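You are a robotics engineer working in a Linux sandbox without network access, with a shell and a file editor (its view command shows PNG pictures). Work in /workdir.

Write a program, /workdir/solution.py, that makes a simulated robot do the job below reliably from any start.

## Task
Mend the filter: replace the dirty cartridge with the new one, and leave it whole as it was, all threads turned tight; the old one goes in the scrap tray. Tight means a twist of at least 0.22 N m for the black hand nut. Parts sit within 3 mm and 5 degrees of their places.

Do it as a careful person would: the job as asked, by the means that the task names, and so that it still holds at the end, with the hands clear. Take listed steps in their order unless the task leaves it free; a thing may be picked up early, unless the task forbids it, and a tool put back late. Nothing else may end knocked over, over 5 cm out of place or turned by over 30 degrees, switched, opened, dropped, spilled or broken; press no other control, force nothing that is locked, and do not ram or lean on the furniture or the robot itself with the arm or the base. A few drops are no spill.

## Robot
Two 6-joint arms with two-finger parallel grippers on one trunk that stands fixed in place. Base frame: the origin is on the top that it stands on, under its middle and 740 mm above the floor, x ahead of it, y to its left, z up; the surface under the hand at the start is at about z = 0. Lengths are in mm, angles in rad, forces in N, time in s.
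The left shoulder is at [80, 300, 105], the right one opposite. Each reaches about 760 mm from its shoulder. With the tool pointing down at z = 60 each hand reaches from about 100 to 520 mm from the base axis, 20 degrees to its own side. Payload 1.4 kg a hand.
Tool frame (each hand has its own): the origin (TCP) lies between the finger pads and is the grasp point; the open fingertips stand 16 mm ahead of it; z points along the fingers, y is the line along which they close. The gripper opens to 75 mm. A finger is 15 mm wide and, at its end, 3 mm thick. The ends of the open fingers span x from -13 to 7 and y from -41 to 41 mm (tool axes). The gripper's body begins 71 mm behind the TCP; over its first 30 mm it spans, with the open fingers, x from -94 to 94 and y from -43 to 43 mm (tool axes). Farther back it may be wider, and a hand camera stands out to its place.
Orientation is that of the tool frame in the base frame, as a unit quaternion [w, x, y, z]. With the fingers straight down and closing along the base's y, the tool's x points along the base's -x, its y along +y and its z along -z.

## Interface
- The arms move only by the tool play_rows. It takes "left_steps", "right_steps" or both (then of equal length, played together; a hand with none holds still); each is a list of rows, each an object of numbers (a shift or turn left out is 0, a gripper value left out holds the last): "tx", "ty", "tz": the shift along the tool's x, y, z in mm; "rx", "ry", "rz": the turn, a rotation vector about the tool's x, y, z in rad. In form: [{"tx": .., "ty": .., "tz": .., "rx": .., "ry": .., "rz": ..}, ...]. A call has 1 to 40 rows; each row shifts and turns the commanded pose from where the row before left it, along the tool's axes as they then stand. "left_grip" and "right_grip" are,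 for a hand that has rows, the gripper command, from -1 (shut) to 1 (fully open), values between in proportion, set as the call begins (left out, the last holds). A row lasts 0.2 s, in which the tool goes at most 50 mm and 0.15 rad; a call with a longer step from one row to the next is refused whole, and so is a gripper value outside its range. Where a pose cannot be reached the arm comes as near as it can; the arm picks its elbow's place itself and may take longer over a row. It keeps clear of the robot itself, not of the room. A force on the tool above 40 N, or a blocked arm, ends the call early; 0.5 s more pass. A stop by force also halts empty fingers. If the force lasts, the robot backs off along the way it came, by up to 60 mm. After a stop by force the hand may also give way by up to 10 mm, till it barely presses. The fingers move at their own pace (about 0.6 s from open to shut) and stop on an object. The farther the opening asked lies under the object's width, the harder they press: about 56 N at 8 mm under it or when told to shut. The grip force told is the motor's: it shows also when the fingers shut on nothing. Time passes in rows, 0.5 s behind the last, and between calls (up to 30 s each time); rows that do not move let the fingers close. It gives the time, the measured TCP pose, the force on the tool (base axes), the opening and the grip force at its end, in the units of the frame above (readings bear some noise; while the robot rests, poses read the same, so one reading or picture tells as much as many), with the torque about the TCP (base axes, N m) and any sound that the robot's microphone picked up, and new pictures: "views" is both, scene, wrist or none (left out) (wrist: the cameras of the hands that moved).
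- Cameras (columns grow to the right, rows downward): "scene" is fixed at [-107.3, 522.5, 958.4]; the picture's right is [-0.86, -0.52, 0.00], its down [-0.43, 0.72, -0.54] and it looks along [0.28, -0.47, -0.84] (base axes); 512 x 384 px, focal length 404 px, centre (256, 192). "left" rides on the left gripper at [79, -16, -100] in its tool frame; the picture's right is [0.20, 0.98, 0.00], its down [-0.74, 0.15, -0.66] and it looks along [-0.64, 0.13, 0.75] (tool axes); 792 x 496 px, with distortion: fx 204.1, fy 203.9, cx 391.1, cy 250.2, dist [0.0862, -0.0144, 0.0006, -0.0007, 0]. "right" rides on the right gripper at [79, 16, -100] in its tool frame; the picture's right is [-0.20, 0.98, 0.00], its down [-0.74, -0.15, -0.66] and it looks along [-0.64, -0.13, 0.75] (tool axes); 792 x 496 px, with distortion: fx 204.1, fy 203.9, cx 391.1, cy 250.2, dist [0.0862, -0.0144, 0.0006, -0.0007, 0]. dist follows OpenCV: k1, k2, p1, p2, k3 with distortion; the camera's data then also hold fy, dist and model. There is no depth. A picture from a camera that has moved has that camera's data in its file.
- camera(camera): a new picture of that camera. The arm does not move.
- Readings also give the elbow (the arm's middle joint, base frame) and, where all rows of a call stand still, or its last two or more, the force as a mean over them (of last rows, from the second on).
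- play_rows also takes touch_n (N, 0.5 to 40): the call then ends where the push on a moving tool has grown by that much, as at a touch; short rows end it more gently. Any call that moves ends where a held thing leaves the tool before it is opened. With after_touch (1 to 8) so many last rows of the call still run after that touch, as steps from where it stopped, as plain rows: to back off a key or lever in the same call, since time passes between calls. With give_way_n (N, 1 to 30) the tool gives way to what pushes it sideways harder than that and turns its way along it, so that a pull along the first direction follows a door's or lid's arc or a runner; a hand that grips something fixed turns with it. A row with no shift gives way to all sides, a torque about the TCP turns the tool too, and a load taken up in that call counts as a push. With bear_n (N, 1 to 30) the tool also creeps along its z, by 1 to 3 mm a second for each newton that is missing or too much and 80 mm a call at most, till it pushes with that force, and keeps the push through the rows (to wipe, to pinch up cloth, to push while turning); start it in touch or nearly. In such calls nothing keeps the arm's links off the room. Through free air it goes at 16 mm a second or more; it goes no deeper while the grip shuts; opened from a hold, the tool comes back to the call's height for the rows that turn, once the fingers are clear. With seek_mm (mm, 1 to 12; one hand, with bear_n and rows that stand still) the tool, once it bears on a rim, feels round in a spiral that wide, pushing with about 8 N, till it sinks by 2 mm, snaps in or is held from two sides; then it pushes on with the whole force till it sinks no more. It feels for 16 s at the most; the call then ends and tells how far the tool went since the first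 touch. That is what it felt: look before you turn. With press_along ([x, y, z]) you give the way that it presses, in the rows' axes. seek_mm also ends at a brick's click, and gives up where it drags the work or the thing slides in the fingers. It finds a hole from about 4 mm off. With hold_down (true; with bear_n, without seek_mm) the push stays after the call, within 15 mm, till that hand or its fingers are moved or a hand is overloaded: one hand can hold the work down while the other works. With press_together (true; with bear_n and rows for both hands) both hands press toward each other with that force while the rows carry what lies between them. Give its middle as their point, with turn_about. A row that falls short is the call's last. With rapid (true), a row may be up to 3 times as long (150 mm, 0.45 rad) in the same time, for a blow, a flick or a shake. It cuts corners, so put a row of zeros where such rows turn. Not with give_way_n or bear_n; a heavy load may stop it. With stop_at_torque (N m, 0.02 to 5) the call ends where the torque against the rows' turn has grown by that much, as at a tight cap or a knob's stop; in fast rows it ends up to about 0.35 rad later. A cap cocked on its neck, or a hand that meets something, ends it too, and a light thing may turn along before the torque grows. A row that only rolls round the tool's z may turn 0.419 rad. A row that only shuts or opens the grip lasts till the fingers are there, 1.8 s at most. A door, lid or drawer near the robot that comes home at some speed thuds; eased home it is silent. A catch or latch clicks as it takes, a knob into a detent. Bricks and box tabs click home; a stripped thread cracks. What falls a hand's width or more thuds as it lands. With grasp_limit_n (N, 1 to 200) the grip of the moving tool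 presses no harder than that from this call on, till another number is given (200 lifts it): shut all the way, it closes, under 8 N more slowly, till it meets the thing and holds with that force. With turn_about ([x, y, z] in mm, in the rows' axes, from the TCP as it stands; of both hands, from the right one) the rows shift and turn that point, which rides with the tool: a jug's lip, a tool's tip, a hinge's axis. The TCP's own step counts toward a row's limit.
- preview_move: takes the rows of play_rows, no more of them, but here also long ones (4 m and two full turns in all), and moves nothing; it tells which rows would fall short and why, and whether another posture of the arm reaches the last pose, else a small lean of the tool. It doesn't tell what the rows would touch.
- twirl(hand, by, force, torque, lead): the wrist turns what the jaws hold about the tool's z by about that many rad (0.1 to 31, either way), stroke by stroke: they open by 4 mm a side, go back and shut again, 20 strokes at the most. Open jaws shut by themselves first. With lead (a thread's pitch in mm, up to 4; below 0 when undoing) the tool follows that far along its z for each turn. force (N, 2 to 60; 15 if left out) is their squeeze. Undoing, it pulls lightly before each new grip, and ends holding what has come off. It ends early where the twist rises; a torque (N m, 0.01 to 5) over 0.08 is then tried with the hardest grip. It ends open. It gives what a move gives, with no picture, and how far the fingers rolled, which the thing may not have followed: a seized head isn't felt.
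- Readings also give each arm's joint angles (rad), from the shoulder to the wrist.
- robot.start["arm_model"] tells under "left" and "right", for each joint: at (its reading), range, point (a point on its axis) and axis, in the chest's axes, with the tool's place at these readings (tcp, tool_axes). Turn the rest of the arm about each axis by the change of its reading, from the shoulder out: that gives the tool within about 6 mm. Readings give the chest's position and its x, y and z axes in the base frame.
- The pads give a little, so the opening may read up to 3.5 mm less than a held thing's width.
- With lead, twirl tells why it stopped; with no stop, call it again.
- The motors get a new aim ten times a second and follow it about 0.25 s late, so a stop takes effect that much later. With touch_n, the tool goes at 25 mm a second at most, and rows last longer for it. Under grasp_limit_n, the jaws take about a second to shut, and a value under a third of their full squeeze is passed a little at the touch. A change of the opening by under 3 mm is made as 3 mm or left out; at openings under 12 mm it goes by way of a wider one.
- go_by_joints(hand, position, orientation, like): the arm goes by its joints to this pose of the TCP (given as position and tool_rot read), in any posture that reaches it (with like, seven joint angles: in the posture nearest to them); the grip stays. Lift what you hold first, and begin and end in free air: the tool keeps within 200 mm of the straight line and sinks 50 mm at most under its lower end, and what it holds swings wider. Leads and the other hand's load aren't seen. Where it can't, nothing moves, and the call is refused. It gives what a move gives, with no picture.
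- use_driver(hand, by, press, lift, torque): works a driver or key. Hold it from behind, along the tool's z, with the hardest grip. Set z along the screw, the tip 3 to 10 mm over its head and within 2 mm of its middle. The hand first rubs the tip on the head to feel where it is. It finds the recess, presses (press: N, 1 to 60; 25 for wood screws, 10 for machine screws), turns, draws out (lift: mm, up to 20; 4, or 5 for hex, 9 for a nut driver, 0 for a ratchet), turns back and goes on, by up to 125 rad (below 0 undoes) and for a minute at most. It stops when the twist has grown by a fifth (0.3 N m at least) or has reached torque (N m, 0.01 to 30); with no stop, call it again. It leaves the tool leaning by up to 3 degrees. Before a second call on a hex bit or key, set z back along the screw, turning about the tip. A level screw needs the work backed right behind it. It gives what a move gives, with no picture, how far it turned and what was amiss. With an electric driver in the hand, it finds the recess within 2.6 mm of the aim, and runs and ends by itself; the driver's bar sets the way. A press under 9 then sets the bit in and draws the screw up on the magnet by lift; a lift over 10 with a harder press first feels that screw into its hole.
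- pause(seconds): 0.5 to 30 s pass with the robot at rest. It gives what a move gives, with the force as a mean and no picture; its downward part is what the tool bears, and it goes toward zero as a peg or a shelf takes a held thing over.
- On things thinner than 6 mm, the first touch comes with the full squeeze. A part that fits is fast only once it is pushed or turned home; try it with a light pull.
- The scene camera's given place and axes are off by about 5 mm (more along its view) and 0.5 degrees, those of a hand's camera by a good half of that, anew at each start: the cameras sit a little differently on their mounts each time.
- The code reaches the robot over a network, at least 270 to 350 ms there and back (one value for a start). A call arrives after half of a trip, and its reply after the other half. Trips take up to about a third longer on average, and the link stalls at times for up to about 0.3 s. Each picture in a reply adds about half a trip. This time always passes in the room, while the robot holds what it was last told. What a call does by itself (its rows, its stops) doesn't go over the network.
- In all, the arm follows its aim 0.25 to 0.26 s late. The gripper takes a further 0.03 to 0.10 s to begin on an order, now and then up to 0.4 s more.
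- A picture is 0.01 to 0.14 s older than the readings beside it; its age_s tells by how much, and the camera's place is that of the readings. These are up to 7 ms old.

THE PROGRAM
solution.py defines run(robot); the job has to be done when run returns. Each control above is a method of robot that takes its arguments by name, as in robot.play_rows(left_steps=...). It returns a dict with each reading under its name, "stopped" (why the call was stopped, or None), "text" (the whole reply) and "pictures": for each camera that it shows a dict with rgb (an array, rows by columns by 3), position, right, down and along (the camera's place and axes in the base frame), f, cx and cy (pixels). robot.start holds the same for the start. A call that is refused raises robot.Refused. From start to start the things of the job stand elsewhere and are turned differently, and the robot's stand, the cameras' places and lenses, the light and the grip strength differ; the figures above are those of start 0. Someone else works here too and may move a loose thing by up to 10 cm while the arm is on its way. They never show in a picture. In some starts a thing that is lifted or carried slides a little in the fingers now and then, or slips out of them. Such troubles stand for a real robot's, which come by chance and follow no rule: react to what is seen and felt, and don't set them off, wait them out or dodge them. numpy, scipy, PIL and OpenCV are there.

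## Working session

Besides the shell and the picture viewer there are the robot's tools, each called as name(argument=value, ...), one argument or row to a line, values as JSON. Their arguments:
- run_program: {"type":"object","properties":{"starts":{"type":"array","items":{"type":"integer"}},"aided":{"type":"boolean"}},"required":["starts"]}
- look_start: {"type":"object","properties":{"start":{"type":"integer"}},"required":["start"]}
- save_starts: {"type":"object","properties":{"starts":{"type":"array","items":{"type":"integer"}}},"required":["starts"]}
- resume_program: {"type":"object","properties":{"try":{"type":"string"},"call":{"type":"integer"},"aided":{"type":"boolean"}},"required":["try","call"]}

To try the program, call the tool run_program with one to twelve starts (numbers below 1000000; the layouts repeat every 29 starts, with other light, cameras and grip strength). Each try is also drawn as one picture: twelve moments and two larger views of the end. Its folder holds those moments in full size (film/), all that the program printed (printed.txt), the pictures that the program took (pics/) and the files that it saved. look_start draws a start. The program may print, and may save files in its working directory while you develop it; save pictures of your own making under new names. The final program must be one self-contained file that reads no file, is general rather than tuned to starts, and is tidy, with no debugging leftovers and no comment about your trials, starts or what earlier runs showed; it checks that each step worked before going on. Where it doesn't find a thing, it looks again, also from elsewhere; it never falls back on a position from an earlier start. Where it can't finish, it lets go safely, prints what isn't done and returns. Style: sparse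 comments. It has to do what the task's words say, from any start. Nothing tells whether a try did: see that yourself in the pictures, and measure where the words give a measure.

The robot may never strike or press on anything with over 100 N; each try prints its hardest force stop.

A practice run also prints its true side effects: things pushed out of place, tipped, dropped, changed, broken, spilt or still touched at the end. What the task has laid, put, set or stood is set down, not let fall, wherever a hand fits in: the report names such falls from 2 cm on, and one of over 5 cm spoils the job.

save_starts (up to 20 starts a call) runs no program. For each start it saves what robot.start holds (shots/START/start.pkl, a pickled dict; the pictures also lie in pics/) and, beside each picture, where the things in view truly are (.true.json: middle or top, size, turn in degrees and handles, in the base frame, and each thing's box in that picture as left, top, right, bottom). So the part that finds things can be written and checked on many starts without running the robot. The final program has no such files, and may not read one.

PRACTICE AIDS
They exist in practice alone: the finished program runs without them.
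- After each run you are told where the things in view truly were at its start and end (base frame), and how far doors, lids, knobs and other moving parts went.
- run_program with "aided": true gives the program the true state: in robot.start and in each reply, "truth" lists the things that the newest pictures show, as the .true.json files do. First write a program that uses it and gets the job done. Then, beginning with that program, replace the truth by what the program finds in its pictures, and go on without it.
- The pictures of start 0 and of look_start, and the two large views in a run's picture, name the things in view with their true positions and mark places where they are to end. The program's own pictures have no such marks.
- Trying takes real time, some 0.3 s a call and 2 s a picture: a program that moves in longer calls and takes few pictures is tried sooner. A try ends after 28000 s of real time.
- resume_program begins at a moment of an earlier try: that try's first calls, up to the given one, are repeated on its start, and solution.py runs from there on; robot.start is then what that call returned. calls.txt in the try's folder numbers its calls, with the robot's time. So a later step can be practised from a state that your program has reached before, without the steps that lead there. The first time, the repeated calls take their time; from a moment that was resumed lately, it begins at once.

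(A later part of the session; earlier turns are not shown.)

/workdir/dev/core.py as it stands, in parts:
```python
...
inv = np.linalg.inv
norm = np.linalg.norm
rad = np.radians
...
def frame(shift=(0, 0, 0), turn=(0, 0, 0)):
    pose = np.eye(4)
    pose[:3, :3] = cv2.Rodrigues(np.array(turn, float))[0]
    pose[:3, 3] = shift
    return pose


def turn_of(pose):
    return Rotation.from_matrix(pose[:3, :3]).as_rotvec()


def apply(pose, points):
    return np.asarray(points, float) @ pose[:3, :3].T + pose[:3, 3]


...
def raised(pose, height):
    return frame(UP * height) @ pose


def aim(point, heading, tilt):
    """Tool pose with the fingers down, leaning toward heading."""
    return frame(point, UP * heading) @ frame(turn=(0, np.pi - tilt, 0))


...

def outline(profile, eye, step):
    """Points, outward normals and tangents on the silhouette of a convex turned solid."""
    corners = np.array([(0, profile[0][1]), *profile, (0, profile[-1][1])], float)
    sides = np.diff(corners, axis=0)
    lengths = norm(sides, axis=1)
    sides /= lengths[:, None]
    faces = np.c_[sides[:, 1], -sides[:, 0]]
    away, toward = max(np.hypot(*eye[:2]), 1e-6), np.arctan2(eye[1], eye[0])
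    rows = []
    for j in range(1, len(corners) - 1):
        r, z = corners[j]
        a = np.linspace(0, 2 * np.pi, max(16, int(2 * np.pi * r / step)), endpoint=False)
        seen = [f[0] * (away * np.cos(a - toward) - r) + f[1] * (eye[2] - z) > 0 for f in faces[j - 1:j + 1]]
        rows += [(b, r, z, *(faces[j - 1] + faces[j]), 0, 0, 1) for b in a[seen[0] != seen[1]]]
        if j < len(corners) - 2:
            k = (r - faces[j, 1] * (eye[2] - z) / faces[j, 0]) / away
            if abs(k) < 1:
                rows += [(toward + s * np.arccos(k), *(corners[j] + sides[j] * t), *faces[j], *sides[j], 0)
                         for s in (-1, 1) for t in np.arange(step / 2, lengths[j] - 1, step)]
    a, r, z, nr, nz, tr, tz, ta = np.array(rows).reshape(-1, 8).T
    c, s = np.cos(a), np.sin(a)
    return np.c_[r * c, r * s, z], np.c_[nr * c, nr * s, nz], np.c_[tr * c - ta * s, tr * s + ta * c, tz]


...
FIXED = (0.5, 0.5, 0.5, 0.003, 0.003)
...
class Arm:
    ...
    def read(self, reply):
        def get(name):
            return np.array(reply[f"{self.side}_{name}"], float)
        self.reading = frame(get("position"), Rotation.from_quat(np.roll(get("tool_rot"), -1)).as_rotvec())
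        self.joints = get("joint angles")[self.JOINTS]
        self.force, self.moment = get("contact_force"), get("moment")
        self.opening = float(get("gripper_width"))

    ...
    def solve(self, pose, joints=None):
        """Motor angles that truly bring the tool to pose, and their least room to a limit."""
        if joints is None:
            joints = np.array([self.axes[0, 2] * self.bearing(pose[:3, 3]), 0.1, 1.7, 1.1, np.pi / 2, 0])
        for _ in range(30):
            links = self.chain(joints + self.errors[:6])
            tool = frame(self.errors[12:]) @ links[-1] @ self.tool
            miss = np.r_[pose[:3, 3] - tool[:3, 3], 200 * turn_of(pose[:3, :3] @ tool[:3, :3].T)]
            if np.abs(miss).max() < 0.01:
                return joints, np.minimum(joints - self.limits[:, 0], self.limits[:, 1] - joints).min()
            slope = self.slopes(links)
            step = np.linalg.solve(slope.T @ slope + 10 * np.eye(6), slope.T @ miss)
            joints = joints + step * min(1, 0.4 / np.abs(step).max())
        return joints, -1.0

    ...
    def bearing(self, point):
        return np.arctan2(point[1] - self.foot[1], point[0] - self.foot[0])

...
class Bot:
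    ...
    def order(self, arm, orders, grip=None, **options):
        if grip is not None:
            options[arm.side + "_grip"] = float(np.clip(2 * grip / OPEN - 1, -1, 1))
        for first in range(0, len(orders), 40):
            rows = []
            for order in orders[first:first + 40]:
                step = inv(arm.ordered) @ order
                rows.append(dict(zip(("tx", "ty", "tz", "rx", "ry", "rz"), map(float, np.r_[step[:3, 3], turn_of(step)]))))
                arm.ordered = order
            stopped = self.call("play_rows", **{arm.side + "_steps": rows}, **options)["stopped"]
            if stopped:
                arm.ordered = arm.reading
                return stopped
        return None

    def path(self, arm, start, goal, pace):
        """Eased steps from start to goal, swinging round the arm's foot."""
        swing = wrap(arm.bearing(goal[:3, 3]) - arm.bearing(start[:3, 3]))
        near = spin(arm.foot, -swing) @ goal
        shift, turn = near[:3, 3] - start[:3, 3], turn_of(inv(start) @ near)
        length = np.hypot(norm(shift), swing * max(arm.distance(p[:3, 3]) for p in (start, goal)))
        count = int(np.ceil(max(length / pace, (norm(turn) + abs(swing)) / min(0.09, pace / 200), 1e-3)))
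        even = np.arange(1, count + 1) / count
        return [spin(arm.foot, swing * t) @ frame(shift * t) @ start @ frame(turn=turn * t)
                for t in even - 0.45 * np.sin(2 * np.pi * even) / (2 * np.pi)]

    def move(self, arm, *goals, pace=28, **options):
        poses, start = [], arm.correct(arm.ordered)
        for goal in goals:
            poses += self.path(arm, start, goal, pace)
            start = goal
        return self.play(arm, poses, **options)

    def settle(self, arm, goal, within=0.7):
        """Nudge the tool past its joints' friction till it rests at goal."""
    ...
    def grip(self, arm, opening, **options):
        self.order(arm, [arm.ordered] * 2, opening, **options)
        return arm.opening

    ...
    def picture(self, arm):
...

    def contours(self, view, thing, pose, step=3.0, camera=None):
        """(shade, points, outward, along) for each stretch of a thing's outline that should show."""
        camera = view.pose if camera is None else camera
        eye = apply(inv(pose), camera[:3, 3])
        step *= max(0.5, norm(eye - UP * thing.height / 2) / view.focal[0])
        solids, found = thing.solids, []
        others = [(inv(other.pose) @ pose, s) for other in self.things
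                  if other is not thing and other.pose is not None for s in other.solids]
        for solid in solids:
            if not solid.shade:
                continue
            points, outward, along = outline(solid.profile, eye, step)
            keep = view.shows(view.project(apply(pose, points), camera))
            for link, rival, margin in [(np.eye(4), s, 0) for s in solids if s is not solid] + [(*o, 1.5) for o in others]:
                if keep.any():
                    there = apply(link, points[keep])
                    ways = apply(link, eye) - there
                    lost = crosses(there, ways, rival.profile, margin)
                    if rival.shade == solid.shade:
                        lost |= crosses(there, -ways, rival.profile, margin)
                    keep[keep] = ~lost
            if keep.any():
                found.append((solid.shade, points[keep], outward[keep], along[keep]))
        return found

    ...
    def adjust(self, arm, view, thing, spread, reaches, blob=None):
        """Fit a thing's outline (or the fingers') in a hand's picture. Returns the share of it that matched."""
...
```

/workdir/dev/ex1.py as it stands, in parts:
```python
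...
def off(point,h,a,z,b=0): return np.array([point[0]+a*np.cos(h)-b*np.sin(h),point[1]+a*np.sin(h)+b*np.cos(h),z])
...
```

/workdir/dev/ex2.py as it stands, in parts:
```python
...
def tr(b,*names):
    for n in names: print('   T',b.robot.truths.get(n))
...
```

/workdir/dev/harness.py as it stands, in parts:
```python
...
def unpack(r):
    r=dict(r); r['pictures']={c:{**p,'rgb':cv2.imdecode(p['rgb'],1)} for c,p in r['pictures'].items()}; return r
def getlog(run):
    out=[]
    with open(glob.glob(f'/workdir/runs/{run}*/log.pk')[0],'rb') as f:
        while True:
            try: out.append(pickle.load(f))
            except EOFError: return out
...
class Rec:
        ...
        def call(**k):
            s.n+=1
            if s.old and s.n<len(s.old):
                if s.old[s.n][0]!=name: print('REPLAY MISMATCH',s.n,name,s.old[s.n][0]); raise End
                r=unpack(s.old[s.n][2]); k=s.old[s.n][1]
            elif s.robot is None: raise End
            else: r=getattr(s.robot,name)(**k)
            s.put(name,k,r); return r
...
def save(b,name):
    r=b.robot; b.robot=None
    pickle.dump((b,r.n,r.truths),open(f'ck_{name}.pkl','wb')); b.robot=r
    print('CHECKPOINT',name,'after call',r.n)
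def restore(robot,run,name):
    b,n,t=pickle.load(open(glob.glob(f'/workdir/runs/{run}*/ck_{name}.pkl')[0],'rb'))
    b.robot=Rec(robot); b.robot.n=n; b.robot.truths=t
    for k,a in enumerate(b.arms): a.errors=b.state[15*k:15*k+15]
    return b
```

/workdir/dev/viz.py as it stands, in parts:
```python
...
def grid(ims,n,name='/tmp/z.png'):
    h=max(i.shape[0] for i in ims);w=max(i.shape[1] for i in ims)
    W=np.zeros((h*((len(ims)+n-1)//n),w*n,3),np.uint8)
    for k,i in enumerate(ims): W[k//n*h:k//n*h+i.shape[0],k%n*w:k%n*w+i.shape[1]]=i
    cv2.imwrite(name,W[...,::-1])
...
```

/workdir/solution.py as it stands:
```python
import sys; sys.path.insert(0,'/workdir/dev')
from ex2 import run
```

```bash
cd /workdir; grep -n -A70 "CHECKPOINT a " runs/007_start0/printed.txt | cut -c1-200 | head -60; cd dev; python -c "
from harness import *
from viz import grid
L=getlog('007')
ims=[]
for n in (204,206,210,215,217,221):
    r=unpack(L[n][2])
    for c,p in r['pictures'].items():
        ims.append(cv2.resize(p['rgb'][::-1,::-1][130:430,246:546],None,fx=2,fy=2,interpolation=cv2.INTER_CUBIC))
grid(ims,3)
"
```

```text
38:CHECKPOINT a after call 169
39-170 t380 r 13  p [194.8 -87.6 171.2] lag [-0.9 -1.   0.1] 1.0 F [-0.3  0.6  1.5] M [-0.02  0.03  0.  ] w 45.6 0.0 
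40-171 t381 r 2  p [194.7 -87.7 171.1] lag [-1.5 -1.7  0.1] 1.0 F [1.  2.  1.9] M [-0.04  0.05  0.03] w 45.6 0.0 
41-172 t382 r 2  p [195.8 -87.4 170.9] lag [-0.5 -1.5 -0.1] 0.8 F [-1.  -1.4 -1.4] M [-0.01  0.02  0.03] w 45.6 0.0 
42-173 t383 r 2  p [196.1 -86.7 171. ] lag [ 0.5 -0.6 -0.1] 0.9 F [-1.  -2.1 -2. ] M [-0.03  0.04  0.02] w 45.6 0.1 
43-174 t385 r 2 {'grasp_limit_n': 25, 'right_grip': -1.0} p [196.6 -87.3 170.6] lag [ 0.9 -0.7 -0.4] 0.6 F [0.4 1.5 0.3] M [-0.14  0.   -0.03] w 35.1 22.1 
44-175 t390 r 20  p [199.5 -87.8 170.7] lag [-0.3  1.6 -0.8] 0.4 F [-5.2 -3.3 -1.7] M [ 0.24 -0.29 -0.08] w 35.1 22.3 
45-176 t391 r 3  p [199.9 -87.7 171.7] lag [ 0.1  1.7 -3.9] 0.5 F [ -2.1  -1.5 -10.9] M [ 0.22 -0.23  0.03] w 35.1 22.0 
46-   T {'name': 'black hand nut', 'centre': [197.0, -86.0, 159.0], 'size': [36.0, 36.0, 17.0], 'yaw': 55.0, 'tilt': 0, 'foot_top_z': [151.0, 168.0]}
47-178 t394 r 2  p [199.4 -88.4 171. ] lag [-0.4  1.  -0.5] 0.5 F [0.  2.5 1. ] M [-0.14 -0.05 -0.01] w 35.1 22.3 
48-179 t395 r 2 {'right_grip': 0.22666666666666657} p [200.3 -88.7 171.7] lag [0.5 0.7 0.3] 0.4 F [1.2 2.1 2. ] M [0.02 0.05 0.02] w 46.0 0.0 
49-180 t400 r 20  p [196.7 -84.9 171.3] lag [ 1.2  1.7 -0. ] 0.7 F [1.1 2.8 2. ] M [0.   0.02 0.04] w 46.0 0.0 
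50-181 t401 r 2  p [196.5 -85.7 171.9] lag [1.7 2.2 0.6] 0.8 F [1.1 1.4 1.2] M [ 0.04 -0.04  0.06] w 46.0 0.0 
51-182 t402 r 2  p [195.4 -86.7 170.9] lag [ 0.4  0.6 -0.1] 0.7 F [1.2 1.9 2.6] M [-0.03  0.06  0.04] w 46.0 0.1 
52-183 t404 r 2 {'grasp_limit_n': 25, 'right_grip': -1.0} p [196.  -87.4 170.8] lag [ 0.5 -0.8 -0.6] 0.7 F [ 0.   0.4 -0.2] M [ 0.02 -0.01  0.  ] w 34.7 21.7 
53-184 t409 r 20  p [199.3 -88.1 171.1] lag [-0.6  1.3 -0.6] -0.1 F [-0.8  0.8 -4.1] M [-0.03  0.22 -0.06] w 34.7 21.8 
54-185 t411 r 3  p [199.6 -88.3 172. ] lag [-0.2  1.1 -3.8] 0.4 F [ -4.    0.1 -18.6] M [ 0.21 -0.18 -0.05] w 34.7 21.7 
55-   T {'name': 'black hand nut', 'centre': [197.0, -86.0, 160.0], 'size': [36.0, 36.0, 17.0], 'yaw': 169.0, 'tilt': 0, 'foot_top_z': [151.0, 168.0]}
56-187 t413 r 2  p [199.  -88.4 171.2] lag [-0.8  1.  -0.5] 0.6 F [1.9 3.1 2.5] M [-0.11  0.19  0.06] w 34.7 21.6 
57-188 t414 r 2 {'right_grip': 0.22666666666666657} p [199.1 -89.1 172.1] lag [-0.7  0.3  0.3] 0.5 F [-1.6 -1.2 -0.8] M [ 0.01  0.04 -0.04] w 46.0 0.0 
58-189 t419 r 20  p [195.4 -86.7 171.9] lag [-0.2 -0.1  0.2] 0.9 F [0.9 1.4 1.3] M [-0.01  0.05  0.03] w 46.0 0.1 
59-190 t421 r 2 {'grasp_limit_n': 25, 'right_grip': -1.0} p [196.  -87.7 171.5] lag [ 0.5 -1.1 -0.2] 0.6 F [-0.2  0.3  0.7] M [ 0.03 -0.01  0.  ] w 34.3 20.8 
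60-191 t426 r 20  p [199.2 -88.2 171.8] lag [-0.6  1.2 -0.3] 0.0 F [-3.2 -2.2  0.5] M [-0.03  0.03 -0.09] w 34.3 22.0 
61-192 t428 r 3  p [199.5 -88.2 172.4] lag [-0.3  1.2 -3.8] 0.2 F [-3.6 -0.6 -9.5] M [ 0.18 -0.25 -0.03] w 34.3 22.2 
62-   T {'name': 'black hand nut', 'centre': [197.0, -86.0, 160.0], 'size': [36.0, 36.0, 17.0], 'yaw': -78.0, 'tilt': 0, 'foot_top_z': [152.0, 169.0]}
63-194 t430 r 2  p [199.1 -88.4 171.9] lag [-0.7  1.  -0.2] 0.4 F [0.6 3.4 1.4] M [-0.11  0.04  0.01] w 34.3 21.9 
64-195 t431 r 2 {'right_grip': 0.22666666666666657} p [199.2 -88.5 171.9] lag [-0.6  0.9 -0.3] 0.4 F [-1.2 -0.3 -1.8] M [ 0.    0.03 -0.02] w 46.4 0.0 
65-196 t436 r 20  p [195.9 -87.1 171.5] lag [ 0.4 -0.4 -0.6] 0.7 F [-0.4 -2.9 -2.5] M [ 0.04 -0.01  0.04] w 46.4 0.0 
66-197 t438 r 2  p [196.  -87.  171.6] lag [ 0.6 -0.7 -1. ] 0.7 F [ 0.5 -1.7 -1.4] M [ 0.02 -0.01  0.01] w 46.4 0.1 
67-198 t439 r 2  p [195.6 -86.3 172.6] lag [0.2 0.1 0. ] 0.7 F [ 0.3 -2.1 -1.5] M [0.06 0.02 0.06] w 46.4 0.1 
68-199 t441 r 2 {'grasp_limit_n': 25, 'right_grip': -1.0} p [196.3 -87.3 172.4] lag [ 0.7 -0.6  0.3] 0.7 F [ 0.1 -0.7  0.3] M [ 0.01 -0.01  0.03] w 34.3 21.9 
69-200 t446 r 20  p [199.2 -88.4 173.9] lag [-0.7  1.   1.5] 0.4 F [-2.3  0.1 -1.9] M [-0.02  0.   -0.03] w 34.3 21.4 
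70-201 t447 r 3  p [199.2 -89.1 177.7] lag [-0.7  0.2  1.2] 0.4 F [-1.5 -1.5 -1.7] M [0.04 0.02 0.  ] w 34.3 21.8 
71-   T {'name': 'black hand nut', 'centre': [197.0, -88.0, 166.0], 'size': [36.0, 36.0, 17.0], 'yaw': 38.0, 'tilt': 1, 'foot_top_z': [157.0, 174.0]}
72-OFF
73-203 t450 r 3  p [198.6 -89.9 198.3] lag [-1.3 -0.4  0.8] 0.6 F [-2.2 -3.3 -4.1] M [ 0.07 -0.01  0.  ] w 34.3 21.3 
74-   T {'name': 'black hand nut', 'centre': [197.0, -89.0, 187.0], 'size': [36.0, 36.0, 17.0], 'yaw': 38.0, 'tilt': 1, 'foot_top_z': [178.0, 195.0]}
75-205 t454 r 12  p [195.9 -89.6 198.2] lag [-1.1 -0.4  0.5] 1.0 F [ 0.2 -2.8 -2.8] M [0.02 0.01 0.02] w 34.3 21.3 
76-   T {'name': 'black hand nut', 'centre': [195.0, -88.0, 186.0], 'size': [36.0, 36.0, 17.0], 'yaw': -19.0, 'tilt': 0, 'foot_top_z': [177.0, 194.0]}
77-CHECKPOINT nutoff after call 206
78-207 t461 r 25  p [ 261.1 -467.4   51.7] lag [3.6 0.8 1.7] 0.9 F [-1.   0.   2.1] M [0.05 0.01 0.03] w 34.3 21.8 
79-   T {'name': 'black hand nut', 'centre': [264.0, -467.0, 41.0], 'size': [36.0, 36.0, 17.0], 'yaw': -117.0, 'tilt': 1, 'foot_top_z': [32.0, 50.0]}
80-209 t465 r 11 {'touch_n': 6} p [ 260.6 -467.    18.8] lag [3.  1.2 8.7] 0.8 F [-0.5  0.5  1.1] M [ 0.02  0.03 -0.02] w 34.3 21.9 stopped in row 10 (right hand): the force on the tool changed by as 
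81-   T {'name': 'black hand nut', 'centre': [264.0, -467.0, 9.0], 'size': [36.0, 36.0, 17.0], 'yaw': -117.0, 'tilt': 1, 'foot_top_z': [0.0, 18.0]}
82-211 t468 r 2  p [ 260.6 -467.    18.8] lag [0. 0. 0.] 0.0 F [-0.9  0.4  0.3] M [0.05 0.02 0.05] w 34.3 22.1 
83-212 t469 r 2 {'right_grip': 0.6000000000000001} p [ 261.5 -466.5   18.7] lag [0.9 0.6 0. ] -0.2 F [-1.8 -0.9  0.8] M [-0.02 -0.01  0.02] w 60.5 0.0 
84-   T {'name': 'black hand nut', 'centre': [264.0, -467.0, 9.0], 'size': [36.0, 36.0, 17.0], 'yaw': -117.0, 'tilt': 0, 'foot_top_z': [0.0, 17.0]}
85-214 t472 r 3 {'right_grip': 1.0} p [ 261.6 -467.3   76.5] lag [ 0.1 -0.9 -2.2] -0.1 F [-0.2  0.2 -2.8] M [ 0.   -0.07 -0.03] w 74.9 0.0 
86-216 t475 r 5  p [ 257.9 -470.9  198. ] lag [ 0.1 -2.9 -1.9] -0.5 F [-1.   2.  -2.1] M [-0.07 -0.01 -0.02] w 74.9 0.1 
87-218 t481 r 22  p [197.9 -91.5 200. ] lag [ 0.9 -2.4 -0.1] -0.3 F [1.4 1.1 2.6] M [-0.06  0.07  0.06] w 74.9 0.1 
88-219   see filter base n 132 match 1.00 med 0.34 surprise 2 at [198.8 -86.4   0.3] tilt [-0.2 -0. ] truth [197.0, -86.0, 87.0] 0
89-220 t484 r 2  p [198.4 -90.8 163.8] lag [ 1.4 -1.9 -1.3] -0.3 F [1.6 1.8 1.4] M [-0.05  0.05  0.01] w 74.9 0.1 
90-221   see filter base n 154 match 0.99 med 0.26 surprise 1 at [199.  -86.6   0.3] tilt [-0.1 -0. ] truth [197.0, -86.0, 87.0] 0
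91-CHECKPOINT housing after call 221
```

View /tmp/z.png

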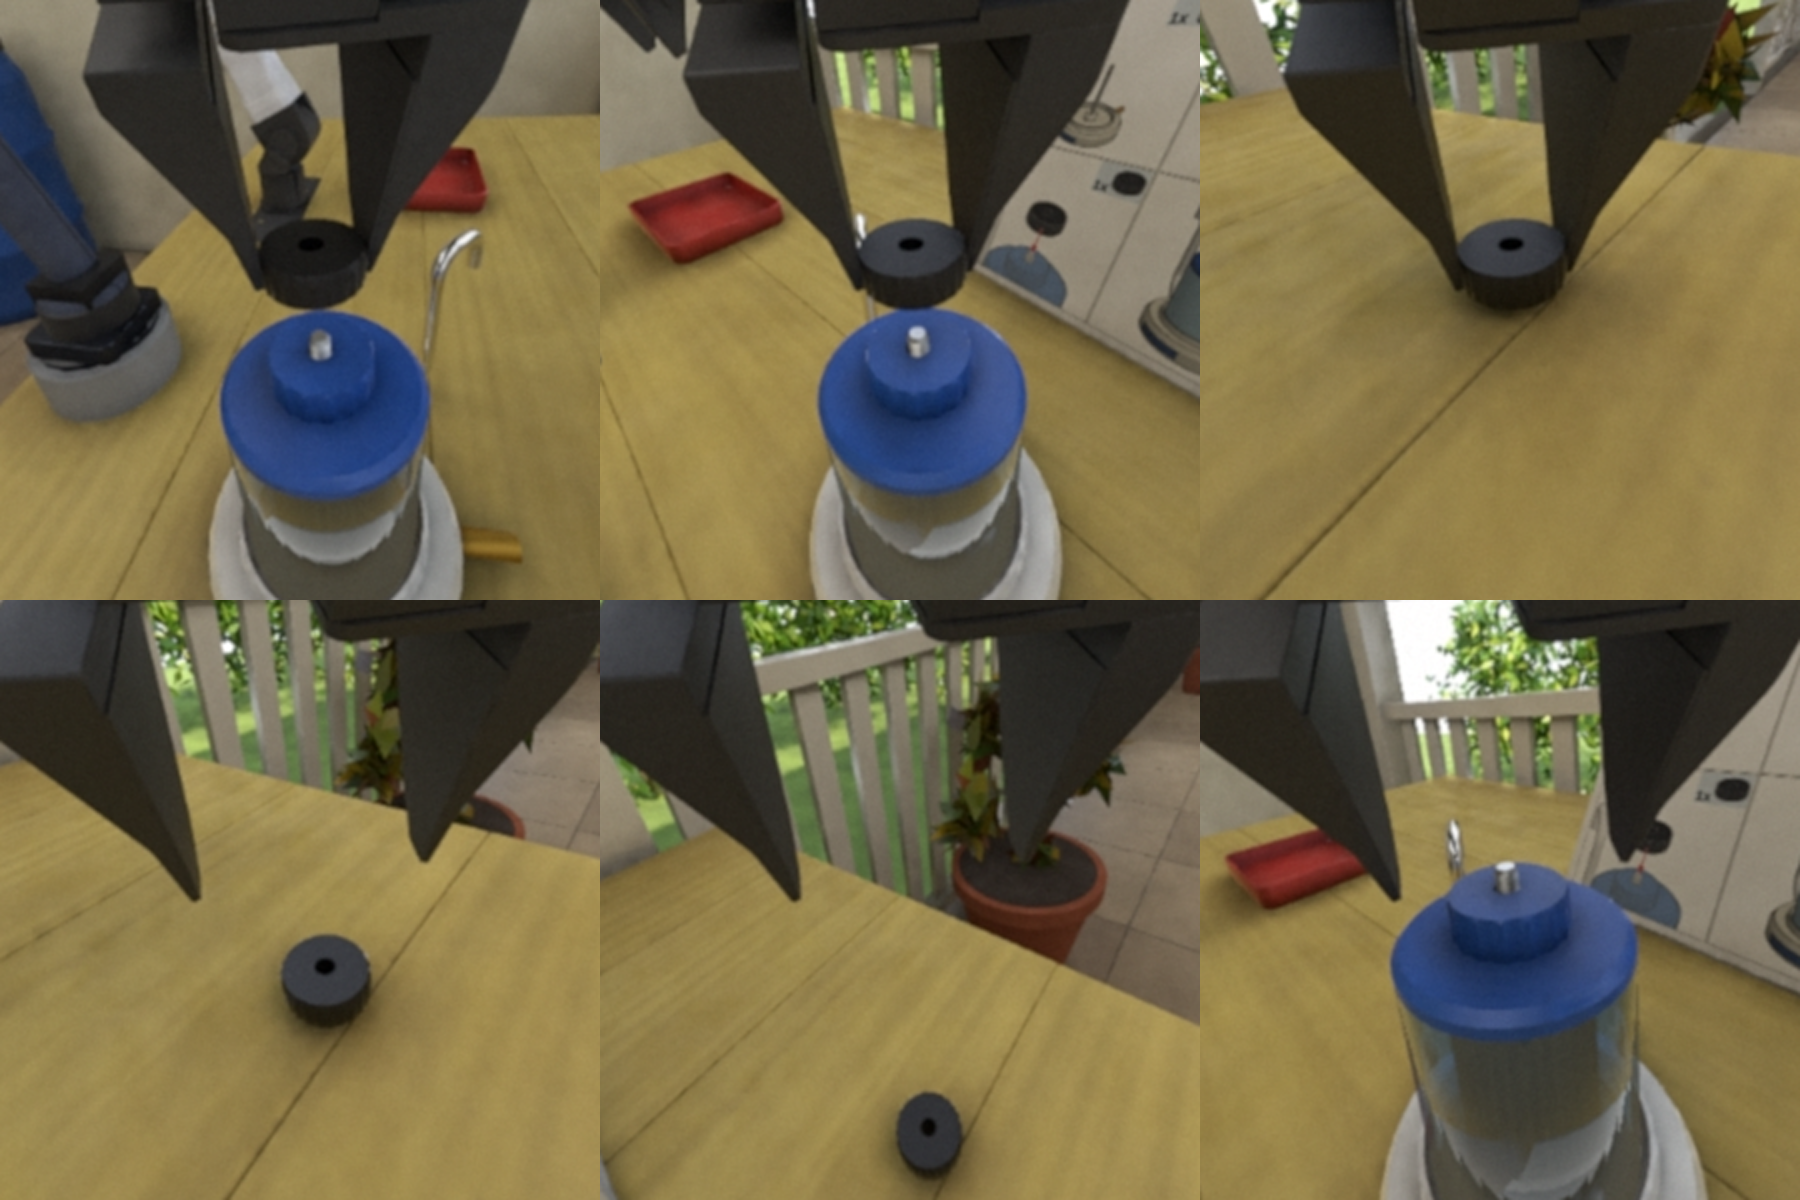

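```bash
cd /workdir/dev; python - <<'E'
s=open('core.py').read()
old=s[s.index("        for first in range(0, len(orders), 40):"):s.index("    def path(")]
new='''        for first in range(0, len(orders), 40):
            way = [arm.ordered, *orders[first:first + 40]]
            rows = [dict(zip(("tx", "ty", "tz", "rx", "ry", "rz"), map(float, step(a, b)))) for a, b in zip(way, way[1:])]
            stopped = self.call("play_rows", **{arm.side + "_steps": rows}, **options)["stopped"]
            arm.ordered = way[-1]
            if stopped:
                # the order now stands on the rows' line, as far along as the tool got
                line = [a @ frame(*np.split(step(a, b) * t, 2)) for a, b in zip(way, way[1:]) for t in np.linspace(0, 1, 21)]
                arm.ordered = min(line, key=lambda pose: norm(step(pose, arm.reading) * (1, 1, 1, 200, 200, 200)))
                return stopped
        return None

'''
s=s.replace(old,new)
s=s.replace('''def apply(pose''','''def step(start, goal):
    """Shift and turn from start to goal, in the axes of start."""
    between = inv(start) @ goal
    return np.r_[between[:3, 3], turn_of(between)]


def apply(pose''')
s=s.replace("def outline(profile, eye, step):","def outline(profile, eye, spacing):").replace("int(2 * np.pi * r / step)","int(2 * np.pi * r / spacing)").replace("np.arange(step / 2, lengths[j] - 1, step)","np.arange(spacing / 2, lengths[j] - 1, spacing)")
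s=s.replace("step=3.0, camera","spacing=3.0, camera").replace("        step *= max(","        spacing *= max(").replace("outline(solid.profile, eye, step)","outline(solid.profile, eye, spacing)")
s=s.replace("            step = np.linalg.solve(slope.T @ slope + 10 * np.eye(6), slope.T @ miss)\n            joints = joints + step * min(1, 0.4 / np.abs(step).max())","            change = np.linalg.solve(slope.T @ slope + 10 * np.eye(6), slope.T @ miss)\n            joints = joints + change * min(1, 0.4 / np.abs(change).max())")
open('core.py','w').write(s)
E
cat > ex3.py <<'E'
from harness import *
from dbg import *
from ex1 import off,B
from ex2 import tr
def run(robot):
    b=restore(robot,'007','housing'); arm=b.right; other=b.left
    q=np.roll(Rotation.from_matrix(arm.ordered[:3,:3]).as_quat(),1)
    b.call('go_by_joints',hand='right',position=arm.ordered[:3,3].tolist(),orientation=q.tolist(),like=robot.start['right_joint angles'])
    h=arm.bearing(b.base.place); T=rad(30); H='clear filter housing'
    def at(dh,z): return aim(off(b.base.place,h+dh,-2.5,z),h+dh,T)
    b.move(arm,at(0,148),pace=8,grip=60); b.settle(arm,at(0,148))
    b.grip(arm,0,grasp_limit_n=45); b.picture(arm); tr(b,H)
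    for z in (153,160,185,230,285):
        b.move(arm,at(0,z),pace=8); b.picture(arm); tr(b,H,'water filter base')
    save(b,'lifted')
    ho=other.bearing(b.base.place)
    for a,z,t in ((-110,170,45),(-100,130,70)):
        b.move(other,aim(off(b.base.place,ho-.6,a,z),ho-.3,rad(t))); b.picture(other)
    b.move(other,aim((250,300,230),0,rad(25)))
    spot=np.array([330,-360,0]); hs=arm.bearing(spot)
    def sp(z): return aim(off(spot,hs,-3,z),hs,T)
    b.move(arm,sp(285),sp(140)); b.picture(arm); tr(b,H)
    b.move(arm,sp(110),pace=4,touch_n=6); b.picture(arm); tr(b,H)
    b.grip(arm,75); b.picture(arm); tr(b,H)
    b.move(arm,raised(arm.pose,60)); b.picture(arm)
    b.base.riders=[b.old]
    b.move(arm,sp(220))
    for dh,a,z,t in ((0,-20,220,25),(.7,-10,190,20),(-.7,-40,180,35)):
        b.move(arm,aim(off(b.base.place,h+dh,a,z),h+dh,rad(t))); b.adjust(arm,b.picture(arm),b.base,FIXED,(6,4,2.5))
    b.move(arm,sp(220))
    save(b,'bare')
E
sed -i 's/ex2/ex3/' ../solution.py
```

```text
(no output)
```

resume_program(
  try="007_start0",
  call=221,
  aided=true,
)

```text
start 0: the program ran to its end; ended at 557 s after 35 calls; force stops 0; side effects: none; picture: runs/008_start0/film.png
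truly, at the start (base frame, mm): water filter base middle [210.0, -47.0, 76.0], turned -84.0 degrees; cartridge middle [295.0, -248.0, 45.0], turned -16.0 degrees; clear filter housing middle [197.0, -86.0, 87.0], turned -84.0 degrees; black hand nut middle [197.0, -86.0, 153.0], turned -84.0 degrees; dirty cartridge middle [197.0, -86.0, 75.0], turned -84.0 degrees; scrap top [255.0, 380.0, 4.0], turned -90.0 degrees; scrap tray middle [255.0, 380.0, 15.0], turned -90.0 degrees; leaflet middle [479.0, -152.0, 133.0], turned -94.0 degrees
truly, at the end (base frame, mm): water filter base middle [210.0, -48.0, 76.0], turned -84.0 degrees; cartridge middle [295.0, -248.0, 45.0], turned -16.0 degrees; clear filter housing middle [325.0, -356.0, 57.0], turned -154.0 degrees; black hand nut middle [264.0, -467.0, 9.0], turned -117.0 degrees; dirty cartridge middle [197.0, -86.0, 75.0], turned -84.0 degrees; scrap top [255.0, 380.0, 4.0], turned -90.0 degrees; scrap tray middle [255.0, 380.0, 15.0], turned -90.0 degrees; leaflet middle [479.0, -152.0, 133.0], turned -94.0 degrees
 -7.2 -39. ] -0.5 F [ 2.2 -2.3  1.4] M [0.04 0.05 0.03] w 74.9 0.1 
240 t520 l 22  p [250.1 299.8 230.7] lag [ 28.4 293.2  96. ] 83.2 F [-0.6  0.1 -2.8] M [ 0.   -0.05 -0.07] w 74.9 0.1 
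241 t524 r 20  p [ 321.2 -357.9  139.4] lag [ 130.3 -285.9 -145.7] -69.3 F [ 2.3 -0.1 -0.4] M [-0.01  0.03  0.04] w 40.6 45.0 
   T {'name': 'clear filter housing', 'centre': [323.0, -356.0, 82.0], 'size': [84.0, 84.0, 114.0], 'yaw': -153.0, 'tilt': 1, 'foot_top_z': [24.0, 139.0]}
243 t528 r 8 {'touch_n': 6} p [ 323.1 -359.2  115. ] lag [ -3.5   0.1 -25.2] 0.0 F [-1.9  0.6 -1.9] M [-0.03 -0.06  0.01] w 40.6 44.6 stopped in row 8 (right hand): the force on the tool changed by as much as was asked; the commanded pose now lies on the row's line, as far along as the tool got stopped in row 8 (right hand): the force on the tool changed by as much as was asked; the commanded pose now lies on the row's line, as far along as the tool got
   T {'name': 'clear filter housing', 'centre': [325.0, -357.0, 58.0], 'size': [84.0, 84.0, 114.0], 'yaw': -153.0, 'tilt': 1, 'foot_top_z': [0.0, 115.0]}
245 t531 r 2 {'right_grip': 1.0} p [ 323.2 -359.1  115.1] lag [-3.7  0.3  0. ] 0.0 F [-1.   0.5 -0.1] M [-0.01  0.   -0.01] w 74.9 0.1 
   T {'name': 'clear filter housing', 'centre': [325.0, -356.0, 57.0], 'size': [84.0, 84.0, 114.0], 'yaw': -154.0, 'tilt': 0, 'foot_top_z': [0.0, 114.0]}
247 t534 r 3  p [ 320.8 -360.2  175.6] lag [-6.9 -0.7 60.1] -0.3 F [-1.5  1.5 -3.9] M [-0.03 -0.04 -0.02] w 74.9 0.1 
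249 t536 r 2  p [ 325.5 -360.3  219.8] lag [ 1.7 -1.1 44.5] -0.0 F [0.5 0.7 0.6] M [0.01 0.   0.  ] w 74.9 0.1 
250 t540 r 15  p [ 188.1 -102.6  224. ] lag [-143.7  274.4    2.1] 69.2 F [1.  0.6 1.5] M [ 0.05 -0.02  0.01] w 74.9 0.1 
251   see filter base n 79 match 0.99 med 0.13 surprise 4 at [198.6 -86.4  -0.9] tilt [-0.  0.] truth [325.0, -356.0, 57.0] 0
252 t544 r 9  p [198.5 -96.2 193.3] lag [ 12.2   7.5 -29. ] 39.4 F [-2.7 -0.6 -2.4] M [ 0.02 -0.03 -0.04] w 74.9 0.1 
253   see filter base n 111 match 1.00 med 0.12 surprise 5 at [198.7 -87.3  -0.9] tilt [ 0. -0.] truth [325.0, -356.0, 57.0] 0
254 t550 r 19  p [156.9 -97.1 183.6] lag [-50.1   1.3  -5.8] -79.5 F [ 1.8 -0.4  1.2] M [-0.02  0.01  0.04] w 74.9 0.1 
255   see filter base n 103 match 0.98 med 0.13 surprise 3 at [199.1 -86.5   0.4] tilt [-0.1 -0. ] truth [325.0, -356.0, 57.0] 0
256 t557 r 24  p [ 326.1 -359.2  220.7] lag [ 176.2 -280.7   43.4] -29.5 F [-1.6  0.5 -3.6] M [-0.05 -0.02 -0.04] w 74.9 0.1 
CHECKPOINT bare after call 256
```

```bash
cd /workdir; head -32 runs/008_start0/printed.txt | cut -c1-200; cd dev; python - <<'E'
s=open('core.py').read()
s=s.replace('''            stopped = self.call("play_rows", **{arm.side + "_steps": rows}, **options)["stopped"]
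            arm.ordered = way[-1]
''','''            arm.ordered = way[-1]
            stopped = self.call("play_rows", **{arm.side + "_steps": rows}, **options)["stopped"]
''')
open('core.py','w').write(s)
E
cat > pv.py <<'E'
import sys
from harness import *
from viz import grid
L=getlog(sys.argv[1]); n0=0
import re
first=[int(l.split()[0]) for l in open(glob.glob(f'/workdir/runs/{sys.argv[1]}*/printed.txt')[0]) if re.match(r'\d+ t',l)]
last=max(first) if first else 0
calls=len(open(glob.glob(f'/workdir/runs/{sys.argv[1]}*/calls.txt')[0]).readlines())
base=int(sys.argv[2]); box=eval(sys.argv[3]); sc=float(sys.argv[4]); ims=[]
for n in sys.argv[6:]:
    r=unpack(L[int(n)-base][2])
    for c,p in r['pictures'].items():
        im=p['rgb'][::-1,::-1] if c!='scene' else p['rgb']
        im=im[box[1]:box[3],box[0]:box[2]] if box else im
        im=cv2.resize(im,None,fx=sc,fy=sc,interpolation=cv2.INTER_CUBIC); cv2.putText(im,n,(5,20),0,.7,(255,0,255),2); ims.append(im)
grid(ims,int(sys.argv[5]))
E
python pv.py 008 221 "(196,130,596,496)" 1.2 4 227 229 231 233 235 237 239 242 246 248 251 253 255 2>&1 | tail -3
```

```text
222 t486 r 0 {'hand': 'right', 'position': [191.34281802122624, -73.54866003236235, 176.2719461537958], 'orientation': [0.2620360913408313, -0.45511861994534303, 0.8388467794328247, 0.1433185586344066
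223 t488 r 3 {'right_grip': 0.6000000000000001} p [197.4 -88.8 148. ] lag [  0.3   0.3 -17. ] -0.0 F [-0.3 -2.3 -2. ] M [ 0.05 -0.01  0.04] w 60.1 0.0 
224 t490 r 2 {'grasp_limit_n': 45, 'right_grip': -1.0} p [197.4 -88.9 148.1] lag [-0.1 -0.2  0. ] 0.0 F [-0.2  1.   0.3] M [-0.03 -0.01  0.02] w 40.6 45.3 
   T {'name': 'clear filter housing', 'centre': [197.0, -86.0, 87.0], 'size': [84.0, 84.0, 114.0], 'yaw': -84.0, 'tilt': 0, 'foot_top_z': [30.0, 144.0]}
226 t492 r 1  p [197.3 -89.5 151.9] lag [-0.3 -0.8  3.8] -0.0 F [-0.3 -0.8 -3.8] M [ 0.09 -0.04 -0.02] w 40.6 45.4 
   T {'name': 'clear filter housing', 'centre': [197.0, -87.0, 91.0], 'size': [84.0, 84.0, 114.0], 'yaw': -84.0, 'tilt': 0, 'foot_top_z': [34.0, 148.0]}
   T {'name': 'water filter base', 'centre': [210.0, -48.0, 76.0], 'size': [202.0, 163.0, 152.0], 'yaw': -84.0, 'tilt': 0, 'foot_top_z': [0.0, 152.0]}
228 t494 r 1  p [196.6 -89.8 159.1] lag [-1.  -1.1  6. ] 0.2 F [-0.1 -1.3 -4.3] M [ 0.05 -0.03  0.  ] w 40.6 45.2 
   T {'name': 'clear filter housing', 'centre': [196.0, -87.0, 98.0], 'size': [84.0, 84.0, 114.0], 'yaw': -84.0, 'tilt': 0, 'foot_top_z': [41.0, 156.0]}
   T {'name': 'water filter base', 'centre': [210.0, -48.0, 76.0], 'size': [202.0, 163.0, 152.0], 'yaw': -84.0, 'tilt': 0, 'foot_top_z': [0.0, 152.0]}
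230 t497 r 4  p [197.1 -91.2 183.3] lag [-0.6 -2.8 23. ] -0.1 F [-1.3 -0.6 -4.6] M [ 0.08 -0.02  0.  ] w 40.6 45.1 
   T {'name': 'clear filter housing', 'centre': [195.0, -89.0, 123.0], 'size': [84.0, 84.0, 114.0], 'yaw': -84.0, 'tilt': 1, 'foot_top_z': [65.0, 180.0]}
   T {'name': 'water filter base', 'centre': [210.0, -48.0, 76.0], 'size': [202.0, 163.0, 152.0], 'yaw': -84.0, 'tilt': 0, 'foot_top_z': [0.0, 152.0]}
232 t500 r 6  p [196.1 -89.2 227.3] lag [-1.8 -0.9 42.1] 0.3 F [-0.2 -2.  -3.9] M [0.04 0.   0.02] w 40.6 45.0 
   T {'name': 'clear filter housing', 'centre': [194.0, -87.0, 166.0], 'size': [84.0, 84.0, 114.0], 'yaw': -83.0, 'tilt': 1, 'foot_top_z': [109.0, 224.0]}
   T {'name': 'water filter base', 'centre': [210.0, -48.0, 76.0], 'size': [202.0, 163.0, 152.0], 'yaw': -84.0, 'tilt': 0, 'foot_top_z': [0.0, 152.0]}
234 t504 r 7  p [197.8 -89.6 283.7] lag [-0.1 -1.5 53.5] 0.2 F [-1.7 -1.9 -4.8] M [ 0.05 -0.03  0.01] w 40.6 44.7 
   T {'name': 'clear filter housing', 'centre': [194.0, -87.0, 223.0], 'size': [84.0, 84.0, 114.0], 'yaw': -83.0, 'tilt': 0, 'foot_top_z': [165.0, 280.0]}
   T {'name': 'water filter base', 'centre': [210.0, -48.0, 76.0], 'size': [202.0, 163.0, 152.0], 'yaw': -84.0, 'tilt': 0, 'foot_top_z': [0.0, 152.0]}
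CHECKPOINT lifted after call 235
236 t510 l 19  p [225.6  21.9 170. ] lag [ -27.8 -283.4  -56.9] -86.4 F [1.5 0.7 2.1] M [0.05 0.04 0.05] w 74.9 0.0 
238 t513 l 6  p [224.5  11.3 129.2] lag [ -2.6  -7.2 -39. ] -0.5 F [ 2.2 -2.3  1.4] M [0.04 0.05 0.03] w 74.9 0.1 
240 t520 l 22  p [250.1 299.8 230.7] lag [ 28.4 293.2  96. ] 83.2 F [-0.6  0.1 -2.8] M [ 0.   -0.05 -0.07] w 74.9 0.1 
241 t524 r 20  p [ 321.2 -357.9  139.4] lag [ 130.3 -285.9 -145.7] -69.3 F [ 2.3 -0.1 -0.4] M [-0.01  0.03  0.04] w 40.6 45.0 
   T {'name': 'clear filter housing', 'centre': [323.0, -356.0, 82.0], 'size': [84.0, 84.0, 114.0], 'yaw': -153.0, 'tilt': 1, 'foot_top_z': [24.0, 139.0]}
243 t528 r 8 {'touch_n': 6} p [ 323.1 -359.2  115. ] lag [ -3.5   0.1 -25.2] 0.0 F [-1.9  0.6 -1.9] M [-0.03 -0.06  0.01] w 40.6 44.6 stopped in row 8 (right hand): the force on the tool changed by as
   T {'name': 'clear filter housing', 'centre': [325.0, -357.0, 58.0], 'size': [84.0, 84.0, 114.0], 'yaw': -153.0, 'tilt': 1, 'foot_top_z': [0.0, 115.0]}
245 t531 r 2 {'right_grip': 1.0} p [ 323.2 -359.1  115.1] lag [-3.7  0.3  0. ] 0.0 F [-1.   0.5 -0.1] M [-0.01  0.   -0.01] w 74.9 0.1 
   T {'name': 'clear filter housing', 'centre': [325.0, -356.0, 57.0], 'size': [84.0, 84.0, 114.0], 'yaw': -154.0, 'tilt': 0, 'foot_top_z': [0.0, 114.0]}
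247 t534 r 3  p [ 320.8 -360.2  175.6] lag [-6.9 -0.7 60.1] -0.3 F [-1.5  1.5 -3.9] M [-0.03 -0.04 -0.02] w 74.9 0.1 
249 t536 r 2  p [ 325.5 -360.3  219.8] lag [ 1.7 -1.1 44.5] -0.0 F [0.5 0.7 0.6] M [0.01 0.   0.  ] w 74.9 0.1 
250 t540 r 15  p [ 188.1 -102.6  224. ] lag [-143.7  274.4    2.1] 69.2 F [1.  0.6 1.5] M [ 0.05 -0.02  0.01] w 74.9 0.1 
```

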